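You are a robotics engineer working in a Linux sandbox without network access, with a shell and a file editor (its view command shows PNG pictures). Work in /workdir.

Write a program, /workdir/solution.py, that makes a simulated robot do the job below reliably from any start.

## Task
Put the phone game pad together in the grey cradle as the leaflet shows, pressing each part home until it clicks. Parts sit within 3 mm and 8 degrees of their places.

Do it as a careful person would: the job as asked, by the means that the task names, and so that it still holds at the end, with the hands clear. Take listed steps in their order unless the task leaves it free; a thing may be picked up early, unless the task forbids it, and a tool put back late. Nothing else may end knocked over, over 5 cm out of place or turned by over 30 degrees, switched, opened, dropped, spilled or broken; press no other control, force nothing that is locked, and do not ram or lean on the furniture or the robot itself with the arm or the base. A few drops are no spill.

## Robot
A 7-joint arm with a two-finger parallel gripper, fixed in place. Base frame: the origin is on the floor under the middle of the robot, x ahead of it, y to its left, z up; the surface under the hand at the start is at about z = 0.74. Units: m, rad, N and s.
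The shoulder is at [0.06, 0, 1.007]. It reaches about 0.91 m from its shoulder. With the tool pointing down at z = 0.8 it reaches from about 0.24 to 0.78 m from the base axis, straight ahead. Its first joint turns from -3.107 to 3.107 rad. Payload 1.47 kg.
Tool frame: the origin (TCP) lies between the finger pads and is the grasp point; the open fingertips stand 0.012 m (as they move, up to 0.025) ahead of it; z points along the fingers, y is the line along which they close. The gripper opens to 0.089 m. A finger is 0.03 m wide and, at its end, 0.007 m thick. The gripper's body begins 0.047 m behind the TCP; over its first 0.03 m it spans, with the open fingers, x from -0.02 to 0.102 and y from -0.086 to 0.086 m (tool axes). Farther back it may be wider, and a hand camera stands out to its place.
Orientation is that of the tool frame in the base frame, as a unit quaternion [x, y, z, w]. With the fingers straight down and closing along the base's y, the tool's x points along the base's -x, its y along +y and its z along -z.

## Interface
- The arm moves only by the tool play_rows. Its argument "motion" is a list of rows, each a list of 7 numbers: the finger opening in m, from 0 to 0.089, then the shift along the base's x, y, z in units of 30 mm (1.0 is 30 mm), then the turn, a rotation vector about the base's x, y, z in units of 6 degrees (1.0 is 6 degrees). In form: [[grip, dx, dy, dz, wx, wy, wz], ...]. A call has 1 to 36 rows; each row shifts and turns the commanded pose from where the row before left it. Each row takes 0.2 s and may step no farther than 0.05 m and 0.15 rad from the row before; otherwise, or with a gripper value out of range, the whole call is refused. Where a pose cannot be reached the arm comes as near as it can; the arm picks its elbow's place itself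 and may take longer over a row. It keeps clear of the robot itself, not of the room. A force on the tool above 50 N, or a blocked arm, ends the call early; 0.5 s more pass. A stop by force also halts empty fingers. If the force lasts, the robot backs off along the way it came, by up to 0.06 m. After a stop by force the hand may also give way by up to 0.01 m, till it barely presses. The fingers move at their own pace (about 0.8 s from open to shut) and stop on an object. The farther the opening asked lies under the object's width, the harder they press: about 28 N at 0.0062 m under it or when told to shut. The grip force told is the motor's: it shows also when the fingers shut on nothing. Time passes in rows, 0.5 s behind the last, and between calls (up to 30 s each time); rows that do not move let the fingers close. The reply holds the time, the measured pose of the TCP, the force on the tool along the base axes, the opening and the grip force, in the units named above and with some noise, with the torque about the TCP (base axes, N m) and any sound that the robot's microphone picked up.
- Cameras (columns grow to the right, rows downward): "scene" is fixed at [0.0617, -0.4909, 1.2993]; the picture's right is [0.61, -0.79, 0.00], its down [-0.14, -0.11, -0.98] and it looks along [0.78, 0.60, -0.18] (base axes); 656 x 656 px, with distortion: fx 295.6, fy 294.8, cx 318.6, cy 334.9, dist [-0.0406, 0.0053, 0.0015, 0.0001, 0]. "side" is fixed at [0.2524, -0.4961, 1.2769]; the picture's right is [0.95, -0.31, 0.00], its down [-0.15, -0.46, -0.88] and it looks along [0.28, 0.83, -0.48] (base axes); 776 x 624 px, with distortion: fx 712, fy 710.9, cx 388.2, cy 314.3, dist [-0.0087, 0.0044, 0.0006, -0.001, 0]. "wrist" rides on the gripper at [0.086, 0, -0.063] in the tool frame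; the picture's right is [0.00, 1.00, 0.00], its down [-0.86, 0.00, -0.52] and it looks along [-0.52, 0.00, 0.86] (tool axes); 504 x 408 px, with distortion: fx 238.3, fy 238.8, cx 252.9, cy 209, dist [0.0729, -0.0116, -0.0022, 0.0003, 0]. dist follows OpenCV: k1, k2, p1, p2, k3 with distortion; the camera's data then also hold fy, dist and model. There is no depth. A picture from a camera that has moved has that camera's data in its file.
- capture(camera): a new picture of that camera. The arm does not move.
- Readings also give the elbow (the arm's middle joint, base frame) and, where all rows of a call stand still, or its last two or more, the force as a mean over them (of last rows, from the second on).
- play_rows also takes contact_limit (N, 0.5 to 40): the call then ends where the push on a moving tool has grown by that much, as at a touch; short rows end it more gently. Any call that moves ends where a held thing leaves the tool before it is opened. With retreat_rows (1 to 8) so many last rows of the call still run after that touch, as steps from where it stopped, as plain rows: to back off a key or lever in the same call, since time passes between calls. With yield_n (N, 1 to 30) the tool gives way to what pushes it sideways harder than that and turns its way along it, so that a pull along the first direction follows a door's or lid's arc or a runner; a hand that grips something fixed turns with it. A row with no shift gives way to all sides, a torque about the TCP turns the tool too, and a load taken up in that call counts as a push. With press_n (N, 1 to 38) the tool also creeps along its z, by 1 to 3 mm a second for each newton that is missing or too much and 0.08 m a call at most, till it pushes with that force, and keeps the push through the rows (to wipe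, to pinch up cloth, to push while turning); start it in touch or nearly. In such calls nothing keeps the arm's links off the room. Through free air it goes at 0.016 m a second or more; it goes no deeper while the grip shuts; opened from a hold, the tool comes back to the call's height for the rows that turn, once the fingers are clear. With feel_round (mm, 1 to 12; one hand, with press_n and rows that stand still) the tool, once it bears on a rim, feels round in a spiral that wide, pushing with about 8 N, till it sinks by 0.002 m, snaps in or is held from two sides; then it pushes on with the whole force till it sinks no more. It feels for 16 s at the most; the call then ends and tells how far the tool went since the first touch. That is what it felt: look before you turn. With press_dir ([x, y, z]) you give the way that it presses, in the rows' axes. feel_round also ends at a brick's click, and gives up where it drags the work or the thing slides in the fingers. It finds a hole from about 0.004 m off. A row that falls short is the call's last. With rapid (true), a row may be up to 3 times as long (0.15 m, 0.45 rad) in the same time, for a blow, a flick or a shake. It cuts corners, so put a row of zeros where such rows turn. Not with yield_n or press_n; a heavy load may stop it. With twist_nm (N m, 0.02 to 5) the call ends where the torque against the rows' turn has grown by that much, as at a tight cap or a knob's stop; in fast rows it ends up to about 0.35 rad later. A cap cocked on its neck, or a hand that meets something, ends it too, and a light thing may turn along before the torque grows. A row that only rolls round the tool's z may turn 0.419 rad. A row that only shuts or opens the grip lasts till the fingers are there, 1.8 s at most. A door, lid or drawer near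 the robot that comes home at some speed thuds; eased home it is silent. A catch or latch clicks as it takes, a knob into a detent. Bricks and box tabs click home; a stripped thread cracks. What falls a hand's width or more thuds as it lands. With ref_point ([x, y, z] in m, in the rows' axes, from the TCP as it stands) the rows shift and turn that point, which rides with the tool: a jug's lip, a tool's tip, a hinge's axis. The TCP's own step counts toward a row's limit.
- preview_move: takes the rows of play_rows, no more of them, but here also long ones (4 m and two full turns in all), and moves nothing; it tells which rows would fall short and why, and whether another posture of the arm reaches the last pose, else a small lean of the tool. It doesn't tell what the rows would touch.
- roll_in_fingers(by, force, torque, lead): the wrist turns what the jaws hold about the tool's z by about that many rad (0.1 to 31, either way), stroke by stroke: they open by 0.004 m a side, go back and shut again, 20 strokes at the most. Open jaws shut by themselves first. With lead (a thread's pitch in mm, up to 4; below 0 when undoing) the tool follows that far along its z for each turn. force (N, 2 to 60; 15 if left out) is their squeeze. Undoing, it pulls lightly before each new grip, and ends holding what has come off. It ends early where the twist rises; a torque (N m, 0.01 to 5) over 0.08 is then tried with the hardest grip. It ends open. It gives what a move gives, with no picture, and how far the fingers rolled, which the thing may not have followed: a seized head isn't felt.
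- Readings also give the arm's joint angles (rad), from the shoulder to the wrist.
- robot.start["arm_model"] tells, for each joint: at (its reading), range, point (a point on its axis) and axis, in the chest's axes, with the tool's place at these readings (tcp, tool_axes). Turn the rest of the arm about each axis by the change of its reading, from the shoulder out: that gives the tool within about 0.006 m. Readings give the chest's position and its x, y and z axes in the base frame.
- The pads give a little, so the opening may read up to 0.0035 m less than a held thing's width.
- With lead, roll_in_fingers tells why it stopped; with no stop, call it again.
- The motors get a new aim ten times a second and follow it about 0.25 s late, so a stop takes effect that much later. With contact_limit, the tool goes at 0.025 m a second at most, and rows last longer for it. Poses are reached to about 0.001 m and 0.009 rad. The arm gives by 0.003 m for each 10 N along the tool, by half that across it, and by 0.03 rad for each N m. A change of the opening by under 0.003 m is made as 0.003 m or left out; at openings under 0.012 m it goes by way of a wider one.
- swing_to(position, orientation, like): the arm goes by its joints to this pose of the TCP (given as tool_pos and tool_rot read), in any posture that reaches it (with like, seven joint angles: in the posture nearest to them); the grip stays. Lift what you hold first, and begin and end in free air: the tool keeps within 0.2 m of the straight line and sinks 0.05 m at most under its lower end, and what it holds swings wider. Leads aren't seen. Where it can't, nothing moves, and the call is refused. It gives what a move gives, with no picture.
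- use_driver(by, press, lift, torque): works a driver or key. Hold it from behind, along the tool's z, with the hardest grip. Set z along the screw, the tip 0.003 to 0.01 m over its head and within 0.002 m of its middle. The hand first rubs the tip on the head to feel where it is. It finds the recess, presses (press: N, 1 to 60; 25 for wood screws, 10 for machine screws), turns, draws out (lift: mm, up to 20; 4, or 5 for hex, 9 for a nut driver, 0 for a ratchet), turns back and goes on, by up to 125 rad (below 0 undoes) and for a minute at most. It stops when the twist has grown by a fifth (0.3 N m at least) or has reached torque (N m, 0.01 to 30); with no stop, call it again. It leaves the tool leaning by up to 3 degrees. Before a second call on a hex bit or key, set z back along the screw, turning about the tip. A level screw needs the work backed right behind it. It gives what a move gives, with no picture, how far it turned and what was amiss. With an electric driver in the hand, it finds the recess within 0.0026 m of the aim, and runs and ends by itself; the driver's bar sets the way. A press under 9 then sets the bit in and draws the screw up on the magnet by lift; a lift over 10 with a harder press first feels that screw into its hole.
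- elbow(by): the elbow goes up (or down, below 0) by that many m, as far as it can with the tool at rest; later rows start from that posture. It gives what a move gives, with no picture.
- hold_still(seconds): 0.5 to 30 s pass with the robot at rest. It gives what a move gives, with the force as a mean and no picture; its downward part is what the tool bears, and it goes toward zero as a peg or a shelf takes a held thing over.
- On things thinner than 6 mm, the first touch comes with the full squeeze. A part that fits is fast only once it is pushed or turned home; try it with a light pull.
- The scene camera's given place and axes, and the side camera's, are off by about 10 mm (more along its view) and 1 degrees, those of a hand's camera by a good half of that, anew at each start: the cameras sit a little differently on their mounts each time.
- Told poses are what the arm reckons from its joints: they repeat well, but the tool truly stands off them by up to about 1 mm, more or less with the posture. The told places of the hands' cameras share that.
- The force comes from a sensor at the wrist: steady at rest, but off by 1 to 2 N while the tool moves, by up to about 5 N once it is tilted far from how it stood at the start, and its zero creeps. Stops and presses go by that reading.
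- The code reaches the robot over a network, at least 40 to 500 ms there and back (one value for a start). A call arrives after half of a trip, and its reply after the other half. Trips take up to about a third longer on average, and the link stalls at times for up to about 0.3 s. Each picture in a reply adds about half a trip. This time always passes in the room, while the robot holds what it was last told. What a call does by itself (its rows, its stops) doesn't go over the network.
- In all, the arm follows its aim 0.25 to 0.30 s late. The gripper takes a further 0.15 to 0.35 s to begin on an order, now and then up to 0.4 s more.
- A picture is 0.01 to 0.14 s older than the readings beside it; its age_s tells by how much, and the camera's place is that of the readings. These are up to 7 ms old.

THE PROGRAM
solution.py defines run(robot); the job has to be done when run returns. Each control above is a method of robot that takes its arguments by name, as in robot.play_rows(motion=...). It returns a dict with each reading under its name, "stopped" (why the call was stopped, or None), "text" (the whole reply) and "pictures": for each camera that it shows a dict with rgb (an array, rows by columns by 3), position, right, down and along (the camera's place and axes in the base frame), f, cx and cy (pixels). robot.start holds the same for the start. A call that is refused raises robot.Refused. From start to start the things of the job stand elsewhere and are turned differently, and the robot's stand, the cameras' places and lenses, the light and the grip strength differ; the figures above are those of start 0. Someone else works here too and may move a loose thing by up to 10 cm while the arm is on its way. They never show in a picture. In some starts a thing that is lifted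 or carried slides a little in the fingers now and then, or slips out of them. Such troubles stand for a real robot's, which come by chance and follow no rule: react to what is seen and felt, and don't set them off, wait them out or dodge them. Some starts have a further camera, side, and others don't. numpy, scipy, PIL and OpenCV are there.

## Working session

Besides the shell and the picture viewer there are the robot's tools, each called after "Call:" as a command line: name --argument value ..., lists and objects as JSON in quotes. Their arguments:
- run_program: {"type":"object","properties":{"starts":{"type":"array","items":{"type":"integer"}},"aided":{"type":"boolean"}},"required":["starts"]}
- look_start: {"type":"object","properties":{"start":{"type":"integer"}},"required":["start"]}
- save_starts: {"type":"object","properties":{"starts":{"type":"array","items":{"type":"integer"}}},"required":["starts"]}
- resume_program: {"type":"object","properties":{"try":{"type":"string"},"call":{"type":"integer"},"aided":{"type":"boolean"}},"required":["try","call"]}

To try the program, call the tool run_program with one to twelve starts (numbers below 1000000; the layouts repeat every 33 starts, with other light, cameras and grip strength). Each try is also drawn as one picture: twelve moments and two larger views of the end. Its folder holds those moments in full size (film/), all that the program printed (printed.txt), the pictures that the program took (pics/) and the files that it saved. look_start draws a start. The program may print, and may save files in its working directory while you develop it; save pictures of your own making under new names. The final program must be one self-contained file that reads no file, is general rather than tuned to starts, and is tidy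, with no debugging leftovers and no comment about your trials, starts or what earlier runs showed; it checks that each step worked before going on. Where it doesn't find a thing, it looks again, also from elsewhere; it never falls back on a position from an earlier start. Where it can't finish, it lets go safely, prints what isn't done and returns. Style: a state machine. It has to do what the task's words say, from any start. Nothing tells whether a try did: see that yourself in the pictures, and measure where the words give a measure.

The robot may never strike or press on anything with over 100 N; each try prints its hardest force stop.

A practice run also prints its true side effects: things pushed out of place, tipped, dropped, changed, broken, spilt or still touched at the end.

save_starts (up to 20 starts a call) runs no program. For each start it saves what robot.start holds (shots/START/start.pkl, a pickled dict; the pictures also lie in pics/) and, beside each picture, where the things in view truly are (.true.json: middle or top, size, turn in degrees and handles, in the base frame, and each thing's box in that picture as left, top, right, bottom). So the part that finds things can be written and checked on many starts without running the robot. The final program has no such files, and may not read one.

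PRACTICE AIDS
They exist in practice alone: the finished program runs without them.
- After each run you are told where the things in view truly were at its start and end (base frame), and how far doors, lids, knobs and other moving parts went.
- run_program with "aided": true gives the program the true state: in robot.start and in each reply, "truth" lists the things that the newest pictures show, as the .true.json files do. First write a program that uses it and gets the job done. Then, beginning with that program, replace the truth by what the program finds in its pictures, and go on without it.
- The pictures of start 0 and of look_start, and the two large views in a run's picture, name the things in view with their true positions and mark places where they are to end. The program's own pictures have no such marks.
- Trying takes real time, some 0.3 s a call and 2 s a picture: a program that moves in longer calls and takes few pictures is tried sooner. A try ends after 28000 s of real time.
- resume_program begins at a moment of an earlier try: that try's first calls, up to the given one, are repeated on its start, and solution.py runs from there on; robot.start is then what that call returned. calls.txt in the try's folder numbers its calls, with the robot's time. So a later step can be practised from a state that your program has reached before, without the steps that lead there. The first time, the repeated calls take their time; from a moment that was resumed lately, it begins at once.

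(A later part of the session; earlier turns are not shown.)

```bash
cd /workdir && cat src/c_vision.py
```

```text
# ---------------------------------------------------------------- pictures and model fitting

Matches = namedtuple("Matches", "points pixels normals weights expected")
Fit = namedtuple("Fit", "pose support")
LOCKED = 1e-6  # the freedom of a parameter that is to stay as it is


def sample(image, pixels, outside=0):
    return cv2.remap(image, pixels.astype(np.float32), None, cv2.INTER_LINEAR,
                     borderMode=cv2.BORDER_CONSTANT, borderValue=outside)


class View:
    """A picture with its camera. `covers` are the (solid, pose) pairs that ride in front of it."""

    def __init__(self, picture, covers=()):
        self.rgb = np.asarray(picture["rgb"], np.float32)
        self.focus = np.array([picture["f"], picture.get("fy", picture["f"])])
        self.middle = np.array([picture["cx"], picture["cy"]])
        self.dist = np.array(picture.get("dist", np.zeros(5)), float)
        axes = np.array([picture[name] for name in ("right", "down", "along")], float).T
        self.pose = pose(picture["position"], Rotation.from_matrix(axes).as_matrix())
        self.covers = list(covers)

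    @property
    def eye(self):
        return self.pose[:3, 3]

    def project(self, points, camera=None):
        local = apply(inverse(self.pose if camera is None else camera), points)
        depth = np.maximum(local[..., 2], np.hypot(local[..., 0], local[..., 1]) / 1.8 + 1e-6)
        x, y = local[..., 0] / depth, local[..., 1] / depth
        k1, k2, p1, p2, k3 = self.dist
        r2 = x * x + y * y
        gain = 1 + r2 * (k1 + r2 * (k2 + r2 * k3)) + 2 * (p1 * y + p2 * x)
        return np.stack([x * gain + p2 * r2, y * gain + p1 * r2], -1) * self.focus + self.middle

    def shows(self, pixels, border=3):
        size = np.array(self.rgb.shape[1::-1])
        return np.all((pixels > border) & (pixels < size - 1 - border), -1)

    def hides(self, points, covers=()):
        hidden = np.zeros(len(points), bool)
        for solid, T in self.covers + list(covers):
            eye = apply(inverse(T), self.eye)
            offsets = apply(inverse(T), points) - eye
            hidden |= solid.cast(eye, unit(offsets))[0] < np.linalg.norm(offsets, axis=1) - 0.5 * MM
        return hidden

    def match(self, solid, T, reach, covers=()):
        """Looks for the solid's edges up to `reach` pixels from where pose T puts them."""
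        edges = solid.edges(apply(inverse(T), self.eye), 0.8 / self.focus[0])
        points = apply(T, edges.points)
        pixels = self.project(points)
        across = edges.across @ T[:3, :3].T * 0.4 * MM
        seen = self.shows(pixels, reach + 3) \
            & ~self.hides(points + across, covers) & ~self.hides(points - across, covers)
        if not seen.any():
            return Matches(np.zeros((0, 3)), np.zeros((0, 2)), np.zeros((0, 2)), np.zeros(0), 0.4 * len(seen))
        local, pixels = edges.points[seen], pixels[seen]
        along = unit(self.project(apply(T, local + 0.1 * MM * edges.tangents[seen])) - pixels)
        normals = along[:, ::-1] * (-1, 1)
        offsets = np.arange(-reach - 1, reach + 1.1, 0.25)
        line = pixels[:, None] + offsets[:, None] * normals[:, None]
        profile = sum(cv2.remap(self.rgb, (line + k * along[:, None]).astype(np.float32), None,
                                cv2.INTER_CUBIC) for k in (-1, 0, 1)) / 3
        step = np.linalg.norm(profile[:, 6:] - profile[:, :-6], axis=2)
        offsets = offsets[4:-4]
        peaks = (step[:, 1:-1] > step[:, :-2]) & (step[:, 1:-1] >= step[:, 2:])
        merit = peaks * step[:, 1:-1] * np.exp(-0.85 * (offsets / reach) ** 2)
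        best = merit.argmax(1)
        before, top, after = (step[np.arange(len(best)), best + k] for k in range(3))
        offset = offsets[best] + 0.125 * (before - after) / np.minimum(before - 2 * top + after, -1e-6)
        found = merit.max(1) > 5
        return Matches(local[found], (pixels + offset[:, None] * normals)[found], normals[found],
                       np.minimum(1, top[found] / 30), max(len(local), 0.4 * len(seen)))

    def misfit(self, matches, T, camera=None):
        pixels = self.project(apply(T, matches.points), camera)
        return np.sum((pixels - matches.pixels) * matches.normals, 1)


def fit(solid, guess, views, sigma, frame=None, reaches=(3, 2, 1.5), covers=()):
    """Moves a solid onto its edges in the views; sigma is the freedom along and about `frame`."""
    frame = shift(*apply(guess, solid.centre)) if frame is None else frame
    local = inverse(frame) @ guess

    def residuals(x):
        T = frame @ nudge(x) @ local
        return (np.concatenate([view.misfit(m, T) for view, m in zip(views, matches)]),
                np.concatenate([m.weights for m in matches]))

    x = np.zeros(6)
    for reach in reaches:
        matches = [view.match(solid, frame @ nudge(x) @ local, reach, covers) for view in views]
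        x = solve(residuals, x, sigma)
    misfits, weights = residuals(x)
    support = np.sum(weights * (np.abs(misfits) < 0.8)) / max(1, sum(m.expected for m in matches))
    return Fit(frame @ nudge(x) @ local, float(support))


# ---------------------------------------------------------------- the cradle

BENCH_HEIGHT = 0.74

# How the cradle and what lies round it look: x range, y range, blueness, log brightness
CRADLE_SCENE = [
    ((-0.40, 0.37), (-0.16, 0.22), -0.6, 0.15),
    ((-0.32, 0.345), (-0.07, 0.21), 0.5, -0.6),
    ((-0.29, 0.315), (0.10, 0.195), -0.4, -0.2),
    ((-0.29, -0.12), (-0.058, 0.065), -0.4, 0.2),
    ((0.135, 0.31), (-0.058, 0.065), -0.4, 0.2),
    ((-0.098, 0.098), (-0.048, 0.048), 0.0, 0.0),
    ((-0.028, 0.028), (0.0355, 0.0465), -0.1, 0.7),
]


def grid(xs, ys, z=0.0):
    x, y = np.meshgrid(xs, ys)
    return np.stack([x, y, np.full_like(x, z)], -1)


def correlate_cradle(view, frames, span, window, cell):
    """The best match, within `span` of any of the frames, of a window of the cradle's scene."""
    xs, ys = (np.arange(low, high, cell) for low, high in window)
    template = np.zeros((len(ys), len(xs), 2), np.float32)
    for (x0, x1), (y0, y1), *tones in CRADLE_SCENE:
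        template[np.ix_((ys >= y0) & (ys < y1), (xs >= x0) & (xs < x1))] = tones
    logs = np.log(cv2.GaussianBlur(view.rgb, None, 0.8) + 8)
    tones = np.dstack([logs[..., 2] - logs[..., 0], logs.mean(2)])
    steps = round(span / cell)
    ground = grid(*[axis[0] + cell * np.arange(-steps, len(axis) + steps) for axis in (xs, ys)], 0.011)
    best = Fit(None, -1.0)
    for frame in frames:
        flat = sample(tones, view.project(apply(frame, ground)), np.median(tones, (0, 1)).tolist())
        flat += (np.indices(flat.shape).sum(0) % 2).astype(np.float32) * 0.02
        _, score, _, place = cv2.minMaxLoc(cv2.matchTemplate(flat, template, cv2.TM_CCOEFF_NORMED))
        if score > best.support:
            best = Fit(frame @ shift(*(np.array(place) - steps) * cell), score)
    return best


def spot_cradle(view):
    """A rough pose of the cradle from a distant view."""
    frames = [shift(0.2, 0, BENCH_HEIGHT) @ turn(z=yaw * DEG) for yaw in range(0, 360, 5)]
    return correlate_cradle(view, frames, 0.8, CRADLE_SCENE[0][:2], 6 * MM)


def fit_cradle(view, guess, span, spread):
    """The pose of the cradle as one close view has it, within a span and a spread of yaw."""
    frames = [guess @ turn(z=yaw) for yaw in np.arange(-spread, spread + 0.01, 1.5 * DEG)]
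    near = correlate_cradle(view, frames, span, ((-0.115, 0.115), (-0.062, 0.07)), 1 * MM).pose
    sigma = [4 * MM] * 3 + [0.01, 0.01, 0.02]
    near = fit(CRADLE.solid, near, [view], sigma, reaches=(5, 4, 3)).pose
    tries = [fit(CRADLE.solid, near @ shift(x * MM), [view], sigma, reaches=(4, 2))
             for x in range(-36, 37, 4)]
    return fit(CRADLE.solid, max(tries, key=lambda f: f.support).pose, [view], sigma)


def calibrate(views, seen, height):
    """The correction of the hand camera's mount and the pad frame that explain all views.

    `seen` holds the pose of the cradle that each view gives by itself; `height` is the bench's.
    """
    start = shift(*np.median([T[:2, 3] for T in seen], 0), height) @ turn(z=yaw_of(seen[0]))

    def cameras(x):
        return [shift(*slip) @ view.pose @ nudge(x[6:12]) for view, slip in zip(views, x[12:].reshape(-1, 3))]

    def residuals(x):
        pad = start @ nudge(x[:6])
        return (np.concatenate([view.misfit(m, pad, camera)
                                for view, m, camera in zip(views, matches, cameras(x))]),
                np.concatenate([m.weights for m in matches]))

    sigma = [0.01, 0.01, LOCKED, 2e-4, 2e-4, 0.05] + [0.01] * 3 + [0.02] * 3 + [0.03 * MM] * 3 * len(views)
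    x = np.zeros(len(sigma))
    for scale in (10, 2, 0.5, 0.5):
        matches = [view.match(CRADLE.solid, T, 2) for view, T in zip(views, seen)]
        x = solve(residuals, x, sigma, scale)
        if scale < 10:
            seen = [view.pose @ inverse(camera) @ start @ nudge(x[:6]) for view, camera in zip(views, cameras(x))]
    return nudge(x[6:12]), start @ nudge(x[:6]), float(np.median(np.abs(residuals(x)[0])))
```

```bash
cd /workdir && cat src/d_search.py
```

```text
# ---------------------------------------------------------------- finding parts by their paints

# The looks of each paint relative to the cradle's grey: warmth, greenness and log brightness,
# and their spreads along the hue, across the hue and in brightness
PAINTS = {
    "mat": [(-0.42, 0.0, -0.4, 0.1, 0.03, 0.3)],
    "wood": [(0.48, 0.08, 0.35, 0.085, 0.03, 0.33), (0.72, 0.12, -0.2, 0.14, 0.035, 0.35)],
    "black": [(0.02, 0.0, -0.9, 0.11, 0.04, 0.45), (0.25, 0.04, -1.3, 0.15, 0.05, 0.45),
              (0.0, 0.0, -0.15, 0.08, 0.03, 0.25)],
    "white": [(0.09, 0.01, 0.6, 0.09, 0.025, 0.3)],
    "blue": [(-1.1, -0.06, -0.3, 0.22, 0.05, 0.35)],
    "green": [(-0.23, 0.48, -0.2, 0.18, 0.1, 0.4)],
    "teal": [(-0.8, 0.5, -0.5, 0.3, 0.13, 0.6)],
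    "purple": [(-0.2, -0.55, -0.4, 0.2, 0.12, 0.7)],
    "red": [(1.35, -0.5, -0.5, 0.38, 0.12, 0.6), (0.65, -0.2, 0.3, 0.2, 0.07, 0.3)],
    "orange": [(1.55, 0.08, -0.3, 0.35, 0.09, 0.6), (0.85, 0.0, 0.5, 0.2, 0.05, 0.25)],
    "yellow": [(1.3, 0.42, 0.2, 0.3, 0.07, 0.4), (0.6, 0.18, 0.75, 0.15, 0.04, 0.3)],
}
# Surfaces that look like any of several paints; pale ones may also take on the tint of the bench
BLENDS = {"pale": ("white",), "grey": ("black", "white"), "any": tuple(PAINTS)}

Thing = namedtuple("Thing", "kind pose")
Match = namedtuple("Match", "pose amount share")


def middle(thing):
    return apply(thing.pose, thing.kind.solid.centre)


def solids(things):
    return [(thing.kind.solid, thing.pose) for thing in things]


def cradle_grey(views, pad):
    plate = apply(pad, grid(np.linspace(-0.07, 0.07, 15), np.linspace(-0.025, 0.025, 6), 0.012))
    return np.nanmedian([sample(view.rgb, view.project(plate), (np.nan,) * 3) for view in views], (0, 1, 2))


def tones_of(rgb, grey):
    red, green, blue = np.log(rgb / grey + 0.12).astype(np.float32).transpose(2, 0, 1)
    return np.array([red - blue, green - (red + blue) / 2, (red + green + blue) / 3])


def log_likelihood(offsets, spreads):
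    squares = sum((offset / spread) ** 2 for offset, spread in zip(offsets, spreads))
    return -4.5 * np.log1p(squares / 6) - float(np.log(np.prod(spreads)))


def paint_likelihood(tones, look):
    cos, sin = unit(np.array(look[:2] if np.hypot(*look[:2]) > 0.2 else [1, 0.17])).tolist()
    warmth, greenness, light = (tone - value for tone, value in zip(tones, look))
    return log_likelihood((cos * warmth + sin * greenness, cos * greenness - sin * warmth, light), look[3:])


class Evidence:
    """Where a view speaks for (1) or against (-1) each paint, beyond what known things explain."""

    def __init__(self, view, grey, known=()):
        self.view = view
        tones = tones_of(cv2.GaussianBlur(view.rgb, None, 0.6), grey)
        odds = {paint: np.max([paint_likelihood(tones, look) for look in looks], 0)
                for paint, looks in PAINTS.items()}
        around = tones_of(cv2.medianBlur(view.rgb.astype(np.uint8), 61), grey)
        gloss = log_likelihood(tones - around, (0.06, 0.025, 0.15)) - 99 * (np.abs(around[0] - 0.33) > 0.15)
        bench = np.max([odds.pop("mat"), odds.pop("wood"), gloss], 0).astype(np.float32)
        likeliest = np.max(list(odds.values()), 0)
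        self.bench = np.tanh((bench - likeliest) / 3)
        self.images = {paint: np.tanh(np.minimum(odds[paint] - bench, 1.2 * (odds[paint] - likeliest) + 5) / 3)
                       for paint in odds}
        self.images["pale"] = np.maximum(self.images["white"], -0.5 * (1 - self.bench))
        self.images["grey"] = np.maximum(self.images["white"], self.images["black"])
        self.images["any"] = np.zeros_like(bench)
        self.widened = {paint: (image + cv2.dilate(image, np.ones((3, 3), np.uint8))) / 2
                        for paint, image in self.images.items()}
        self.open = np.ones_like(bench)
        for solid, T in view.covers + solids(known):
            self.explain(solid, T)

    def explain(self, solid, T):
        """Takes the pixels of a known thing out: they count only for paints that it has not."""
        mask = np.zeros(self.bench.shape, np.uint8)
        for block in solid.blocks:
            if not block.cut:
                outline = cv2.convexHull(self.view.project(apply(T, block.vertices)).round().astype(np.int32))
                cv2.fillConvexPoly(mask, outline, 1)
                cv2.polylines(mask, [outline], True, 1, 3)
        mask = mask > 0
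        own = {"black"}.union(*[BLENDS.get(block.paint, [block.paint]) for block in solid.blocks])
        self.open[mask] = 0
        for paint, image in [*self.images.items(), *self.widened.items()]:
            image[mask] = 0 if own & set(BLENDS.get(paint, [paint])) else np.maximum(image[mask], 0)

    def weigh(self, solid, T, offsets, fineness):
        """The area of a solid's image, and for each offset the evidence in it less that round it."""
        eye = apply(inverse(T), self.view.eye)
        sight = solid.centre - eye
        spans = solid.hull - solid.centre
        spans -= np.outer(spans @ unit(sight), unit(sight))
        across = np.linalg.svd(spans, full_matrices=False)[2][:2]
        low = (spans @ across.T).min(0) * 1.1 - 3 * MM
        size = (spans @ across.T).max(0) * 1.1 + 3 * MM - low
        cell = np.sqrt(np.prod(size)) / fineness
        fan = grid(*[start + np.arange(cell / 2, length, cell) for start, length in zip(low, size)])
        rays = unit(sight + fan[..., :2].reshape(-1, 2) @ across)
        depth, block = solid.cast(eye, rays)
        inside = block >= 0
        points = apply(T, eye + rays * np.where(inside, depth, np.linalg.norm(sight))[:, None])
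        pixels = self.view.project(points)
        flow = (self.view.project(points + MM * np.eye(3)[:, None]) - pixels) / MM
        pixels = pixels + np.tensordot(offsets, flow, 1)
        total = -np.maximum(0, sample(self.images[solid.paints[0]], pixels[:, ~inside])).sum(1)
        images = self.widened if len(set(solid.paints[:-1])) > 1 else self.images
        for paint in set(solid.paints[block[inside]]):
            total += sample(images[paint], pixels[:, solid.paints[block] == paint]).sum(1)
        return inside.sum() * cell ** 2, total * cell ** 2


def best_match(solid, poses, evidences, offsets=np.zeros((1, 3)), fineness=18):
    """The pose and offset with the most evidence; `share` is its part of what there could be."""
    best = None
    for T in poses:
        areas, amounts = zip(*[evidence.weigh(solid, T, offsets, fineness) for evidence in evidences])
        amount = np.mean(amounts, 0)
        if best is None or amount.max() > best.amount:
            best = Match(shift(*offsets[amount.argmax()]) @ T, amount.max(), amount.max() / np.mean(areas))
    return best


def square(span, count, heights=(0,)):
    steps = np.linspace(-span, span, count)
    return np.vstack([grid(steps, steps, z).reshape(-1, 3) for z in heights])


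def about_middle(solid, T, motion):
    centre = apply(T, solid.centre)
    return shift(*centre) @ motion @ shift(*-centre) @ T


def search(kind, rest, place, evidences, span):
    """The best way for a part to lie in one resting pose within a span of a place."""
    solid, floor = kind.solid, kind.floors.mean()
    step = (10 if solid.radius > 0.02 else 20) * DEG
    count = 2 * int(span / max(1.5 * MM, solid.radius / 20)) + 3
    found = best_match(solid, [kind.resting(rest, place + floor * UP, yaw) for yaw in kind.yaws(rest, step)],
                       evidences, square(span, count)).pose
    return best_match(solid, [about_middle(solid, found, turn(z=k * step / 3)) for k in range(-2, 3)],
                      evidences, square(4 * span / count, 9, kind.floors - floor), fineness=26)


def spots(kind, evidences, pad, area, count):
    """The places on the bench where the kind's paints stand out most, and how exact they are."""
    solid, cell = kind.solid, 2 * MM
    narrow, long = np.sort(np.abs(apply(kind.rests[0], solid.high - solid.low)[:2]))
    ground = apply(pad, grid(*[np.arange(low, high, cell) for low, high in area], kind.floors.mean() + 8 * MM))
    pixels = [evidence.view.project(ground) for evidence in evidences]
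    weights = [(0.25 / np.linalg.norm(ground - evidence.view.eye, axis=2)) ** 4 for evidence in evidences]
    seen = np.maximum(0.7, sum(w * sample(e.open, p) for e, p, w in zip(evidences, pixels, weights)))
    flanks = [np.round(long / cell * np.array([np.cos(a), np.sin(a)])).astype(int) for a in np.arange(12) * 15 * DEG]
    heat = 0
    for paint in set(solid.paints[:-1]):
        total = sum(w * sample(e.images[paint].clip(0), p) for e, p, w in zip(evidences, pixels, weights))
        level = cv2.GaussianBlur(total / seen, None, (narrow + long) / cell / 7)
        line = np.max([np.minimum(np.roll(level, way, (0, 1)), np.roll(level, -way, (0, 1))) for way in flanks], 0)
        heat += np.maximum(0, level - line) ** 0.7
    places = []
    for _ in range(count):
        row, column = np.unravel_index(heat.argmax(), heat.shape)
        places.append(np.r_[ground[row, column, :2], pad[2, 3]])
        cv2.circle(heat, (int(column), int(row)), int(long * 0.7 / cell), -1, -1)
    return places, 0.3 * long - 0.1 * narrow + 2 * MM


def clearest(evidences, point, count):
    """The views that show a point best."""
    def badness(evidence):
        view = evidence.view
        hidden = not view.shows(view.project(point), 20) or view.hides(point[None])[0]
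        return np.linalg.norm(point - view.eye) + hidden
    ranked = sorted(evidences, key=badness)[:count]
    return ranked[:1] + [evidence for evidence in ranked[1:] if badness(evidence) < 1]


def find(kind, evidences, pad, area, doubts=()):
    """The likeliest pose of a part in an area of the bench; at `doubts` it was sought in vain."""
    places, span = spots(kind, evidences, pad, area, (3 if kind.solid.radius > 0.025 else 6) + len(doubts))
    rated = []
    for rest, prior in zip(kind.rests, (1, 0.4, 0.3, 0.3)):
        for place in places:
            match = search(kind, rest, place, clearest(evidences, place, 3), span)
            trust = 0.4 ** sum(np.linalg.norm((place - doubt)[:2]) < kind.solid.radius + 5 * MM for doubt in doubts)
            rated.append((prior * trust * match.amount * abs(match.share), trust, match))
        _, trust, best = max(rated, key=lambda entry: entry[0])
        if trust * best.share > 0.3:
            break
    return best


LEAFLET_STAND = shift(y=0.232) @ turn(x=61 * DEG)


def find_leaflet(evidences, pad):
    """The leaflet leans behind the mat, where the bench does not show."""
    xs = np.arange(-0.36, 0.36, 2 * MM)
    stand = pad @ LEAFLET_STAND
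    strip = apply(stand, grid(xs, np.arange(0.01, 0.05, 2 * MM)))
    pixels = [evidence.view.project(strip) for evidence in evidences]
    covered = sum(sample(-evidence.bench, p) for evidence, p in zip(evidences, pixels))
    seen = sum(evidence.view.shows(p) for evidence, p in zip(evidences, pixels))
    x = xs[np.convolve((covered / np.maximum(seen, 1)).mean(0), np.ones(215), "same").argmax()]
    return Thing(LEAFLET, stand @ shift(x))


CARD = 4 * MM  # a part may lie with one edge on a card this thick


def refine(kind, place, evidences, covers):
    """The pose of a part that lies near a place, from close views, and how well it explains them."""
    solid, views = kind.solid, [evidence.view for evidence in evidences]

    def rated(T, tilt, handicap):
        found = fit(solid, T, views, [2 * MM] * 3 + [tilt, tilt, 0.05 if kind.turns or tilt_of(T) > 1 else LOCKED],
                    covers=covers)
        share = best_match(solid, [found.pose], evidences, fineness=60).share
        return Fit(found.pose, found.support + share - handicap)

    flat = []
    for rest, handicap in zip(kind.rests, (0, 0.08, 0.12, 0.12)):
        found = search(kind, rest, place, evidences, 4 * MM + solid.radius / 10).pose
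        ways = (0, np.pi) if len(kind.yaws(rest, np.pi)) > 1 else (0,)
        flat.append(max((rated(about_middle(solid, found, turn(z=yaw)), LOCKED, handicap) for yaw in ways),
                        key=lambda f: f.support))
    best = max(flat, key=lambda f: f.support)
    slope = CARD / np.linalg.norm(solid.hull[:, :2], axis=1).max() / 2
    starts = [(flat[0].pose, 0.1)] + [(best.pose, 0.2)] * (best is not flat[0])
    for (start, handicap), way in itertools.product(starts, np.arange(6) * 60 * DEG):
        found = rated(about_middle(solid, start, turn(*1.3 * slope * np.array([np.cos(way), np.sin(way)]))),
                      slope, handicap)
        if found.support > best.support and np.linalg.norm(rotation_between(start, found.pose)[:2]) > 0.75 * slope:
            best = found
    return best


def level_sigma(kind, T, spread):
    """The freedom of a part that can only slide and turn on what it lies on."""
    return [spread, spread, LOCKED, LOCKED, LOCKED, 0.03 if kind.turns or tilt_of(T) > 1 else LOCKED]


def settle(kind, T, views, bench, covers):
    """Fits a part anew at the height of the floor that it seems to lie on."""
    heights = apply(T, kind.solid.hull)[:, 2] - bench
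    drop = min(kind.floors - heights.min(), key=abs)
    if abs(drop) > 1.5 * MM:
        return T
    return fit(kind.solid, shift(z=drop) @ T, views, level_sigma(kind, T, MM), reaches=(2, 1.5), covers=covers).pose


def examine(kind, guess, views, covers):
    """The pose of a part that lies on the assembly near a guess, by its edges alone."""
    sigma = [2 * MM] * 3 + [0.05, 0.05, 0.05 if kind.turns else LOCKED]
    offsets = np.vstack([np.zeros(3), np.eye(3), -np.eye(3)]) * 2 * MM
    return max((fit(kind.solid, shift(*offset) @ guess, views, sigma, covers=covers) for offset in offsets),
               key=lambda found: found.support)


def find_holder(cell, evidences):
    """The clip holder, if it shows on either side of the cell, whose card it shares."""
    guesses = [cell.pose @ turn(z=way) @ shift(x * MM, -0.0685, -0.008) for way in (0, np.pi) for x in (5, 9, 13)]
    found = max((fit(HOLDER.solid, T, [evidence.view for evidence in clearest(evidences, T[:3, 3], 2)],
                     level_sigma(HOLDER, T, 3 * MM), reaches=(4, 3, 2)) for T in guesses),
                key=lambda found: found.support)
    return [Thing(HOLDER, found.pose)] if found.support > 0.6 else []
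```

```bash
cd /workdir && cat src/e_arm.py src/f_bench.py
```

```text
# ---------------------------------------------------------------- the arm

POINTING_DOWN = turn(y=np.pi)
CAMERA_IN_TOOL = shift(0.0863, 0, -0.0637) @ turn(y=-0.5433) @ turn(z=np.pi / 2)


def hand_down(yaw, lean=0.0):
    """The tool pointing down with its camera looking along `yaw`, leaning that way by `lean`."""
    return turn(z=yaw) @ turn(y=-lean) @ POINTING_DOWN


class Setback(Exception):
    """Something did not go as planned."""


class Kinematics:
    """The arm's model, for many postures at a time."""

    def __init__(self, start):
        model = start["arm_model"]
        chest = pose(start["chest position"], np.array(start["chest axes"]).T)
        self.rest, self.limits = np.array(model["at"]), np.array(model["range"])
        self.points = apply(chest, model["point"])
        self.axes = unit(np.array(model["axis"]) @ chest[:3, :3].T)
        self.crosses = [np.cross(np.eye(3), axis) for axis in self.axes]
        axes = Rotation.from_matrix(np.array(model["tool_axes"]).T).as_matrix()
        self.tool = chest @ pose(model["tcp"], axes)
        self.shoulder = self.points[1]

    def forward(self, joints):
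        """Tool poses, and a point and the direction of each joint's axis."""
        T = np.tile(np.eye(4), (len(joints), 1, 1))
        points, axes = [], []
        for angle, point, axis, K in zip((joints - self.rest).T, self.points, self.axes, self.crosses):
            points.append(T[:, :3, :3] @ point + T[:, :3, 3])
            axes.append(T[:, :3, :3] @ axis)
            link = np.tile(np.eye(4), (len(joints), 1, 1))
            link[:, :3, :3] += np.sin(angle)[:, None, None] * K + (1 - np.cos(angle))[:, None, None] * (K @ K)
            link[:, :3, 3] = point - link[:, :3, :3] @ point
            T = T @ link
        return T @ self.tool, np.stack(points, 1), np.stack(axes, 1)

    def postures(self, targets):
        """Elbow-up joint angles for each tool pose and how awkward they are, inf if they fall short."""
        wrists = np.array([[0, 1.2, 0], [0, -0.5, 0], [1.4, 0.6, -1.4], [-1.4, 0.6, 1.4]])
        count = len(targets)
        targets = np.repeat(np.array(targets), len(wrists), 0)
        flanges = targets[:, :3, 3] - 0.25 * targets[:, :3, 2] - self.shoulder
        joints = np.c_[np.tile([0, 0.5, 0, 1.8], (len(targets), 1)), np.tile(wrists, (count, 1))]
        joints[:, 0] = np.arctan2(flanges[:, 1], flanges[:, 0])
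        joints[:, 6] += np.pi + joints[:, 0] - np.arctan2(-targets[:, 0, 1], targets[:, 1, 1])
        lowest, highest = self.limits[:6, 0] + 0.08, self.limits[:6, 1] - 0.08
        lowest[3:], highest[4] = (0.65, -1.8, -0.8), 1.8
        for _ in range(40):
            tools, points, axes = self.forward(joints)
            turns = Rotation.from_matrix(targets[:, :3, :3] @ tools[:, :3, :3].transpose(0, 2, 1))
            error = np.c_[targets[:, :3, 3] - tools[:, :3, 3], 0.3 * turns.as_rotvec()]
            Jt = np.concatenate([np.cross(axes, tools[:, None, :3, 3] - points), 0.3 * axes], 2)
            J = Jt.transpose(0, 2, 1)
            upright = -0.3 * joints[..., None] * (np.arange(7) == 2)[:, None]
            gain = np.linalg.solve(J @ Jt + 2e-5 * np.eye(6), error[..., None] - J @ upright)
            change = (upright + Jt @ gain)[..., 0]
            joints += change * 0.3 / np.maximum(np.abs(change).max(1, keepdims=True), 0.3)
            joints[:, :6] = np.clip(joints[:, :6], lowest, highest)
        joints[:, 6] = wrap(joints[:, 6])
        reached = (np.linalg.norm(error, axis=1) < 0.5 * MM) & (np.abs(joints[:, 2]) < 0.8) \
            & (np.abs(joints[:, 6]) < self.limits[6, 1] - 0.12) & (points[:, 5, 2] > BENCH_HEIGHT + 0.1)
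        twist, elbow, roll, wrist = np.abs(joints[:, 2:6]).T
        strains = 2 * twist + 0.2 * roll + 4 * np.maximum(0, elbow - 2.55) + np.maximum(0, 0.4 - wrist)
        strains[~reached] = np.inf
        best = strains.reshape(count, -1).argmin(1) + len(wrists) * np.arange(count)
        return joints[best], strains[best]

    def strains(self, targets):
        """How awkward the poses are, inf if not reached with some to spare; like ones are solved once."""
        targets = np.array(targets).reshape(-1, 4, 4)
        targets[:, :3, 3] += 0.008 * unit(targets[:, :3, 3] - self.shoulder)
        near = np.linalg.norm(targets[:, :3, 3] - 0.27 * targets[:, :3, 2] - self.shoulder, axis=1) < 0.8
        strains = np.full(len(targets), np.inf)
        if near.any():
            _, first, alike = np.unique(np.round(targets[near, :3].reshape(-1, 12) * 100), axis=0,
                                        return_index=True, return_inverse=True)
            strains[near] = self.postures(targets[near][first])[1][alike.ravel()]
        return strains


class Arm:
    """The robot's controls in terms of poses.

    `tool` is the measured pose. Rows count from the commanded one, which is not told: `aim` is
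    its estimate, a running mean over the last `landings` in free air.
    """

    def __init__(self, robot):
        self.robot = robot
        self.reading = robot.start
        self.kinematics = Kinematics(robot.start)
        self.aim, self.landings = self.tool, 1
        self.grip = WIDEST
        self.mount = np.eye(4)
        self.sounds = []

    @property
    def tool(self):
        return pose(self.reading["tool_pos"], Rotation.from_quat(self.reading["tool_rot"]).as_matrix())

    @property
    def joints(self):
        return np.array(self.reading["joint angles"])

    @property
    def opening(self):
        return self.reading["opening"]

    def note(self, reading):
        self.reading = self.listen(reading)
        return reading["stopped"]

    def listen(self, reply):
        self.sounds += [reply["heard"]] if reply.get("heard") else []
        return reply

    def row(self, offset=np.zeros(3), rotation=np.zeros(3)):
        return [float(v) for v in (self.grip, *offset / 0.03, *rotation / (6 * DEG))]

    def move(self, *targets, stride=0.045, rest=0, **options):
        """Goes through the poses in straight lines and tells why it was stopped, if it was."""
        rows = []
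        for target in targets:
            offset, rotation = target[:3, 3] - self.aim[:3, 3], rotation_between(self.aim, target)
            count = int(max(np.linalg.norm(offset) / stride, np.linalg.norm(rotation) / 0.145)) + 1
            rows += [self.row(offset / count, rotation / count)] * count
            self.aim = target
        stopped = self.note(self.robot.play_rows(motion=rows + [self.row()] * rest, **options))
        self.land(stopped or distance(self.aim, self.tool) > 1.8 * MM)
        return stopped

    def land(self, astray):
        """Draws the aim toward the measured pose, all the way if the motion did not end as told."""
        self.landings = 1 if astray else min(self.landings + 1, 5)
        error = np.r_[self.tool[:3, 3] - self.aim[:3, 3], rotation_between(self.aim, self.tool)] / self.landings
        self.aim = pose(self.aim[:3, 3] + error[:3], (turn(*error[3:]) @ self.aim)[:3, :3])

    def go(self, *targets, **options):
        """A move that nothing is expected to stop."""
        if self.move(*targets, **options):
            raise Setback(self.reading["stopped"])

    def is_at(self, target, slack=1):
        return distance(self.tool, target) < 3 * MM * slack \
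            and np.linalg.norm(rotation_between(self.tool, target)) < 0.03 * slack

    def raise_elbow(self):
        """Brings the elbow back up, from where it has drifted to the side."""
        if abs(self.joints[2]) > 0.35:
            self.note(self.robot.elbow(by=0.3))
            self.land(astray=True)

    def press(self, force, rows=5, **options):
        self.note(self.robot.play_rows(motion=[self.row()] * rows, press_n=force,
                                       press_dir=[0, 0, -1], **options))
        self.land(astray=True)

    def ease(self):
        """Takes the load off after a press, so that the hand does not spring when it comes free."""
        self.press(1, rows=7, yield_n=1)

        self.grip = float(np.clip(opening, 0, WIDEST))
        self.note(self.robot.play_rows(motion=[self.row()]))

    def look(self):
        """A picture of the hand camera, placed by the tool's reading and the calibrated mount."""
        view = View(self.listen(self.robot.capture(camera="wrist"))["pictures"]["wrist"])
        view.tool = pose(self.tool[:3, 3], view.pose[:3, :3] @ CAMERA_IN_TOOL[:3, :3].T)
        view.pose = view.tool @ CAMERA_IN_TOOL @ self.mount
        view.covers = [(fingers(self.opening), view.tool)]
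        return view


# ---------------------------------------------------------------- room to move

CLUTTER = 0.026  # no loose thing on the bench is taller than this


def lattice(xs, ys, zs):
    return np.array(list(itertools.product(xs, ys, zs)), float) * MM


def hand_outline(opening):
    """Points on the outside of the hand in the tool frame: on the fingertips, and farther back."""
    tip, half = fingertip(opening) / MM, opening / 2 / MM
    faces = [side * (half + depth) for side in (-1, 1) for depth in (0.3, 3.5, 7)]
    ribs = [side * (half + depth) for side in (-1, 1) for depth in (10, 13.5)]
    tips = np.vstack([lattice(np.linspace(-15, 15, 13), faces, [tip]),
                      lattice((-15, 15), faces, tip - np.arange(3, 38, 3)),
                      lattice(np.linspace(-11, 11, 9), ribs, [tip - 9]),
                      lattice((-11, 11), ribs, tip - np.arange(12, 38, 4))])
    body = np.vstack([lattice((-12, 0, 12), np.linspace(-half - 14, half + 14, 9), [tip - 40]),
                      lattice((-8, 8), (-half - 25, half + 25), [tip - 55]),
                      lattice((-8, 8), (-half - 38, half + 38), (tip - 70, tip - 90)),
                      lattice((-18, 0, 18), np.linspace(-48, 48, 7), [-47]),
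                      lattice((-32, 32), (-45, -15, 15, 45), (-80, -115, -150)),
                      lattice((-42, 0, 42), (-42, 0, 42), (-170, -210, -250)),
                      lattice((-60,), (-14, 14), (-80, -120)),
                      lattice((80, 95, 112), (-12, 12), (-55, -75, -92)),
                      lattice((50, 65), (0,), (-90,))])
    return tips, body


class Relief:
    """The heights of everything on the bench, on a grid of 1 mm in the pad frame."""

    CORNER = np.array([-0.8, -0.7])
    SHAPE = (1400, 1600)

    def __init__(self, pad, things, floor=0.0):
        self.to_pad = inverse(pad)
        self.hub = apply(pad, (0, -0.05, 0))[:2]
        x, y = (start + MM * np.arange(count) for start, count in zip(self.CORNER, self.SHAPE[::-1]))
        heights = np.full(self.SHAPE, floor, np.float32)
        heights[np.ix_(y > -0.06, x > 0.405)] = max(floor, CLUTTER)
        heights[:, x < -0.445] = heights[y > 0.44] = heights[np.ix_(y > 0.24, x > 0.43)] = 1.0
        for solid, T in solids(things):
            self.stamp(heights, solid, self.to_pad @ T)
        self.near = cv2.dilate(heights, np.ones((3, 3), np.uint8))
        self.wide = cv2.dilate(heights, np.ones((19, 19), np.uint8))

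    def stamp(self, heights, solid, T):
        cells = self.cells(apply(T, solid.hull))
        low, high = cells.min(0), cells.max(0) + 1
        ground = grid(*[self.CORNER[k] + MM * np.arange(low[k], high[k]) for k in (0, 1)])
        own = np.zeros(ground.shape[:2], np.float32)
        for block in solid.blocks:
            points, normals = apply(T, block.vertices), block.normals @ T[:3, :3].T
            outline = cv2.convexHull(self.cells(points) - low)
            inside = cv2.fillConvexPoly(np.zeros(own.shape, np.uint8), outline, 1) > 0
            if not block.cut:
                up = normals[:, 2] > 0.3
                tops = (block.offsets[up] + (T[:3, 3] - ground[inside]) @ normals[up].T) / normals[up, 2]
                own[inside] = np.maximum(own[inside], np.minimum(tops.min(1), points[:, 2].max()))
            elif tilt_of(T) < 3 * DEG:
                own[inside] = points[:, 2].min()
        patch = heights[low[1]:high[1], low[0]:high[0]]
        np.maximum(patch, own, out=patch)

    def cells(self, points):
        cells = np.round((points[..., :2] - self.CORNER) / MM).astype(np.int32)
        return np.clip(cells, 0, np.array(self.SHAPE[::-1], np.int32) - 1)

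    def gap(self, poses, points, wide=False):
        """For each pose: how high the lowest of the points that ride on it is over what is below."""
        poses = self.to_pad @ np.asarray(poses)
        placed = points @ poses[:, :3, :3].transpose(0, 2, 1) + poses[:, None, :3, 3]
        cells = self.cells(placed)
        heights = (self.wide if wide else self.near)[cells[..., 1], cells[..., 0]]
        return (placed[..., 2] - heights).min(1, initial=np.inf)

    def hand_gap(self, tools, opening):
        tips, body = hand_outline(opening)
        return np.minimum(self.gap(tools, tips), self.gap(tools, body, wide=True) - 3 * MM)


class Pilot:
    """Takes the hand from place to place over the relief."""

    def __init__(self, arm):
        self.arm = arm
        self.kinematics = arm.kinematics

    def travel(self, target, relief, load):
        """Goes to a pose, no higher than needed; `load` are points of a held part in the tool frame."""
        arm = self.arm
        goal = self.kinematics.postures([target])[0][0]
        for _ in range(4):
            arm.raise_elbow()
            way = self.route(target, goal, relief, load)
            if all(self.follow(leg) for leg in np.array_split(way, 1 + len(way) // 14)):
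                if arm.landings == 1 or not arm.is_at(target):
                    arm.go(target, rest=1)
                if arm.is_at(target):
                    return
        raise Setback("the arm fell short")

    def follow(self, leg):
        self.arm.go(*leg, rest=1)
        self.arm.raise_elbow()
        return self.arm.is_at(leg[-1], slack=8)

    def route(self, target, goal, relief, load):
        """Poses on a way that turns as the joints would, lifted clear of the relief.

        Where something tall is in the way, the hand turns nearer to the middle of the bench.
        """
        arm = self.arm
        start, ends = arm.aim, np.array([arm.joints, goal])
        count = int(max(distance(start, target) / 0.04, np.abs(ends[1] - ends[0]).max() / 0.13)) + 2
        turns = self.kinematics.forward(np.linspace(*ends, count))[0]
        turns[0], turns[-1] = start, target
        turns[:, :3, 3] = np.linspace(start[:3, 3], target[:3, 3], count)
        radii = np.linalg.norm(turns[:, :2, 3], axis=1, keepdims=True)
        turns[1:-1, :2, 3] *= np.maximum(1, min(0.36, radii[0, 0], radii[-1, 0]) / radii[1:-1])
        for steps in (0, 2, 4, 6):
            way = np.pad(turns, ((steps, steps), (0, 0), (0, 0)), mode="edge")
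            inward = 0.03 * np.r_[np.arange(steps), np.full(count, steps), np.arange(steps)[::-1]]
            homeward = relief.hub - way[:, :2, 3]
            way[:, :2, 3] += unit(homeward) * np.minimum(inward, np.linalg.norm(homeward, axis=1))[:, None]
            gaps = [relief.hand_gap(way, opening) for opening in (arm.opening, max(arm.grip, arm.opening))]
            lift = np.maximum(0, 0.008 - np.min(gaps + [relief.gap(way, load, wide=True)], 0))
            if lift.max() < 0.1:
                break
        heights = np.pad(way[:, 2, 3] + np.minimum(lift, 0.1), 1, mode="edge")
        lifted = np.convolve(lift > 0, np.ones(3))[1:-1] > 0
        way[lifted, 2, 3] = np.max([heights[:-2], heights[1:-1], heights[2:]], 0)[lifted]
        return way

    def viewpoint(self, point, reach, slant, relief, unlike=(), facing=None, aside=22.5 * DEG):
        """A reachable tool pose that shows the point from about that far and that slant.

        The line of sight differs from those in `unlike`; `facing` is a yaw to prefer, and `aside`
        an angle between the line of sight and the fingers.
        """
        tools, costs = [], []
        for yaw, lean, off_axis, stretch in itertools.product(
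                np.arange(0, 360, 15) * DEG, np.arange(-30, 61, 15) * DEG, (15 * DEG, 30 * DEG), (1, 1.25, 1.6)):
            tool = hand_down(yaw, lean)
            sight = tool[:3, :3] @ (-np.sin(off_axis), 0, np.cos(off_axis))
            tool[:3, 3] = point - sight * reach * stretch - tool[:3, :3] @ CAMERA_IN_TOOL[:3, 3]
            likeness = sum(max(0, 45 * DEG - np.arccos(np.clip(sight @ other, -1, 1))) for other in unlike)
            turned = np.linalg.norm(rotation_between(self.arm.aim, tool)) if facing is None \
                else 4 * abs(wrap(yaw - facing))
            tools.append(tool)
            costs.append(abs(np.arccos(-sight[2]) - slant) + 2 * likeness + 0.15 * turned
                         + 0.3 * abs(lean) + stretch + abs(off_axis - aside))
        tools = np.array(tools)[np.argsort(costs)]
        tools = tools[relief.hand_gap(tools, WIDEST) > 0.015]
        for first in range(0, len(tools), 40):
            strains = self.kinematics.postures(tools[first:first + 40])[1]
            if strains.min() < np.inf:
                return tools[first + np.argmin(strains + 0.015 * np.arange(len(strains)))]
        raise Setback("the camera cannot get there")
```

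```bash
cd /workdir && cat src/g_plan.py
```

```text
# ---------------------------------------------------------------- choosing grasps

LEANS = np.array([0, 12, -12, 25, -25, 33, -33, -45, -57, -62]) * DEG
ASKEW = np.array([0, 12, -12, 22, -22, 31, -31]) * DEG  # the part swings round as the jaws close
PAD_WIDTH, PAD_LENGTH = 0.03, 0.036
SPARE = 8 * MM  # the fingers come down this much wider than they must

# tool: the pose of the hand that takes the part; part: its pose once the jaws have squared it
GRASP = np.dtype([("tool", float, (4, 4)), ("part", float, (4, 4)), ("lean", float),
                  ("width", float), ("opening", float), ("cost", float)])
# goal: the pose in which the part is let go, which is its seat if `home`, else on the bench
Plan = namedtuple("Plan", "grasp goal home")


def hold_of(grasp):
    """The tool's pose in the frame of the part."""
    return np.linalg.inv(grasp.part) @ grasp.tool


def pinches(patch, lean):
    """Places for the middle of the fingertips on a side of a part, seen along the closing line.

    Gives places, centres of contact and costs: a deep grip in the middle of part and pad is cheap.
    """
    along, back = np.array([np.cos(lean), np.sin(lean)]), np.array([-np.sin(lean), np.cos(lean)])
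    low, high = patch.min(0), patch.max(0)
    steps = np.maximum((2.5 * MM, 0.7 * MM), (high - low) / 25)
    count = int(((high[0] - low[0]) / 2 + PAD_WIDTH) / steps[0])
    corners = grid((low[0] + high[0]) / 2 + steps[0] * np.arange(-count, count + 1),
                   np.arange(high[1] - 3.5 * MM, low[1] - 6 * MM, -steps[1]))[..., :2].reshape(-1, 2)
    tips = corners + along * np.copysign(PAD_WIDTH / 2, lean)
    offsets = patch - tips[:, None]
    depths = np.min([offsets @ back, PAD_WIDTH / 2 - np.abs(offsets @ along), PAD_LENGTH - offsets @ back], 0)
    firm = depths.max(1) > 3 * MM
    tips, depths = tips[firm], depths[firm]
    contacts = (depths > 0) @ patch / (depths > 0).sum(1, keepdims=True)
    shallow = np.clip(1 - depths.max(1) / (9 * MM), 0, 1)
    return tips, contacts, (4 * shallow ** 2 + 12 * np.abs(contacts[:, 0]) + 1.2 * abs(lean)
                            + 25 * np.abs((contacts - tips) @ along) + 10 * (contacts - tips) @ back)


def flanks(thing):
    """The ways to close on a part's first block along a level line.

    Gives the part's squared pose, a level frame with y along that line, points on the block's
    side in that frame's x and z, and the width.
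    """
    kind, solid = thing.kind, thing.kind.solid
    if kind.turns:
        ways = [(thing.pose, turn(z=yaw * DEG)) for yaw in range(0, 360, 90)]
    else:
        ways = [(thing.pose @ turn(z=yaw * DEG), np.eye(4)) for yaw in range(0, 360, 15)]
    if np.ptp(solid.blocks[0].vertices[:, 2]) > solid.high[2] - 0.5 * MM:
        ways += [(thing.pose, ON_FRONT), (thing.pose, ON_BACK)]
    for T, way in ways:
        block = apply(inverse(way), solid.blocks[0].vertices)
        closing, width = (T @ way)[:3, 1], np.ptp(block[:, 1])
        if abs(closing[2]) > (0.5 if kind.turns or tilt_of(T) < 1 else 0.14) or width > 0.07:
            continue
        level = unit(closing * (1, 1, 0))
        part = about_middle(solid, T, turn(*np.cross(closing, level)))
        frame = shift(*middle(thing)) @ turn(z=np.arctan2(-level[0], level[1]))
        side = block[block[:, 1] > block[:, 1].max() - 0.1 * MM]
        xs, zs = (np.linspace(side[:, k].min(), side[:, k].max(), int(np.ptp(side[:, k]) / MM) + 1) for k in (0, 2))
        patch = apply(inverse(frame) @ part @ way, grid(xs, zs).reshape(-1, 3)[:, [0, 2, 1]])
        yield part, frame, patch[:, ::2], width


def grasps(thing, bench):
    """All grasps of a part that keep the fingertips off the bench or card under it."""
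    solid = thing.kind.solid
    ground = min(CARD, apply(thing.pose, solid.hull)[:, 2].min() - bench)
    found = [np.zeros(0, GRASP)]
    for (part, frame, patch, width), lean in itertools.product(flanks(thing), LEANS):
        tips, contacts, costs = pinches(patch, lean)
        lowest = frame[2, 3] + tips[:, 1] - abs(np.sin(lean)) * PAD_WIDTH / 2 - bench
        tools = np.tile(hand_down(0, lean) @ shift(z=-fingertip(width)), (len(tips), 1, 1))
        tools[:, [0, 2], 3] += tips
        pivots = apply(frame, contacts[:, :1] * (1, 0, 0))
        for askew in ASKEW if lean < -20 * DEG and (thing.kind.turns or tilt_of(part) > 1) else ASKEW[:1]:
            swings = np.tile(turn(z=askew), (len(tips), 1, 1))
            swings[:, :3, 3] = pivots - apply(turn(z=askew), pivots)
            batch = np.zeros(len(tips), GRASP)
            batch["tool"], batch["part"], batch["lean"] = swings @ frame @ tools, swings @ part, lean
            batch["width"] = width
            batch["opening"] = min(WIDEST, width / np.cos(askew) + 1.4 * PAD_WIDTH * abs(np.tan(askew)) + SPARE)
            batch["cost"] = costs + 1.5 * abs(askew) + 0.8 * (lowest < CARD)
            found.append(batch[lowest > ground + MM])
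    return np.concatenate(found).view(np.recarray)


class Planner:
    """Finds a grasp of a part that also serves to put it in its seat, or else nearer to that."""

    def __init__(self, kinematics, pad, others):
        self.kinematics, self.pad, self.others = kinematics, pad, others
        self.relief = Relief(pad, others)

    def strains(self, relief, tools, openings, gap):
        """How awkward each pose and opening is, inf unless the hand has that gap and gets there."""
        strains = np.full(len(tools), np.inf)
        for opening in set(openings):
            alike = openings == opening
            strains[alike] = np.where(relief.hand_gap(tools[alike], opening) > gap, 0, np.inf)
        for rise in (0, 0.03):
            clear = strains < np.inf
            strains[clear] += self.kinematics.strains(shift(z=rise) @ tools[clear]) / 2
        return strains

    def picks(self, thing, failed=()):
        """The grasps that the hand has room and reach for, in batches, cheapest first."""
        relief, hull = Relief(self.pad, self.others + [thing]), thing.kind.solid.hull
        found = grasps(thing, self.pad[2, 3])
        for tool in failed:
            found.cost += np.abs(found.tool - tool).max((1, 2)) < 0.1
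        found = found[np.argsort(found.cost)]
        room = min(0, self.relief.gap([thing.pose], hull)[0]) - 3 * MM
        for first in range(0, len(found), 2000):
            batch = found[first:first + 2000]
            batch = batch[self.relief.gap(batch.part, hull) > room]
            batch.cost += self.strains(relief, batch.tool, batch.opening, 0.5 * MM)
            if (batch.cost < np.inf).any():
                yield batch[np.argsort(batch.cost)][:np.sum(batch.cost < np.inf)]

    def direct(self, thing, seat, failed=()):
        """A plan that takes the part straight to its seat, if there is one."""
        kind = thing.kind
        goals = np.array([seat @ turn(z=yaw) for yaw in np.arange(0, 360, 360 / (kind.turns or 4)) * DEG])
        steepest = 63 * DEG if kind is BOARD else 34 * DEG
        for batch in self.picks(thing, failed):
            batch, ends = np.repeat(batch, len(goals)), np.tile(goals, (len(batch), 1, 1))
            tools = ends @ hold_of(batch)
            leans = np.arccos(-tools[:, 2, 2].clip(-1, 1))
            usable = leans < steepest
            costs = np.where(usable, batch.cost + 0.5 * leans + 0.1 * np.abs(tools[:, :3, 1] @ self.pad[:3, 0]), np.inf)
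            costs[usable] += self.strains(self.relief, tools[usable], batch.width[usable] + 0.5 * MM, MM - kind.drop)
            if costs.min() < np.inf:
                return Plan(batch[costs.argmin()], ends[costs.argmin()], True)
        return None

    def turnovers(self, thing, failed):
        """Ways to put the part down as near to upright as can be, best first.

        Each is a grasp, the part's pose when let go over the origin and its pose once settled.
        """
        kind, options = thing.kind, {}
        for batch in self.picks(thing, failed):
            for grasp in batch[np.unique(np.c_[batch.lean, hold_of(batch)[:, :3].reshape(-1, 12)].round(3),
                                         axis=0, return_index=True)[1]]:
                to_part = inverse(hold_of(grasp))
                axes = (hand_down(0) @ to_part)[:3, :3]
                axis = axes[:, 2 if abs(axes[1, 2]) < 0.5 else 0]
                for wanted in wrap(np.arctan2(axis[0], axis[2]) + np.arange(4) * np.pi / 2):
                    lean = np.clip(wanted, LEANS.min(), LEANS.max())
                    held, settled = hand_down(0, lean) @ to_part, hand_down(0, wanted) @ to_part
                    corner = -fingertip(grasp.width) * np.cos(lean) - PAD_WIDTH / 2 * abs(np.sin(lean))
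                    cost = grasp.cost - 5 * settled[2, 2] + 4 * abs(wanted - lean) + 0.3 * abs(lean)
                    key = tuple(np.round([wanted, *grasp.tool[:3, :3].ravel()], 1))
                    if abs(wanted - lean) < 29 * DEG and cost < options.get(key, (np.inf,))[0] \
                            and corner > apply(held, kind.solid.hull)[:, 2].min() + MM \
                            and any(abs(settled[2, 2] - rest[2, 2]) < 0.1 for rest in kind.rests):
                        options[key] = cost, grasp, *[kind.resting(T, (0, 0, 0), 0) for T in (held, settled)]
            if len(options) > 30:
                break
        return [option[1:] for option in sorted(options.values(), key=lambda option: option[0])]

    def free_spots(self, radius):
        """Level frames on the bare bench in front of the mat with that much room round them."""
        places = grid(np.arange(-0.36, 0.37, 0.03), (-0.15, -0.18, -0.21, -0.24)).reshape(-1, 3)
        spots = np.array([self.pad @ pose(place) for place in places])
        ring = np.array([(r * np.cos(a), r * np.sin(a), 0) for a in np.arange(24) * 15 * DEG
                         for r in np.linspace(0, radius, 8)])
        costs = np.abs(np.linalg.norm(spots[:, :2, 3], axis=1) - 0.56) + 0.1 * (places[:, 1] > -0.17)
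        spots = spots[np.argsort(costs)]
        return spots[self.relief.gap(spots, ring, wide=True) > -MM]

    def staged(self, thing, seat, failed=()):
        """A plan that puts the part on the bench, if possible so that it goes to its seat from there."""
        spots, fallback = self.free_spots(thing.kind.solid.radius + 0.02)[:24], None
        for grasp, held, settled in self.turnovers(thing, failed)[:4]:
            for yaw in np.array([0, 4, 2, 6, 1, 3, 5, 7]) * 45 * DEG:
                frames = spots @ turn(z=yaw)
                strains = self.strains(self.relief, frames @ held @ hold_of(grasp),
                                       np.full(len(frames), grasp.width + SPARE), 0.3 * MM)
                if strains.min() < np.inf:
                    frame = frames[np.argmin(strains + 0.02 * np.arange(len(frames)))]
                    plan = Plan(grasp, frame @ held, False)
                    if self.direct(Thing(thing.kind, frame @ settled), seat):
                        return plan
                    fallback = fallback or plan
            if fallback:
                break
        return fallback

    def push(self, point):
        """The pose in which the shut fingertips bear on a point with most room."""
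        yaws = yaw_of(self.pad) + np.arange(24) * 15 * DEG
        tools = np.array([shift(*point) @ hand_down(yaw) @ shift(z=-fingertip(0)) for yaw in yaws])
        merits = np.minimum(self.relief.hand_gap(tools, 0), 4 * MM) - MM * self.kinematics.strains(tools)
        return tools[np.argmax(merits + 0.1 * MM * np.cos(4 * (yaws - yaws[0])))]
```

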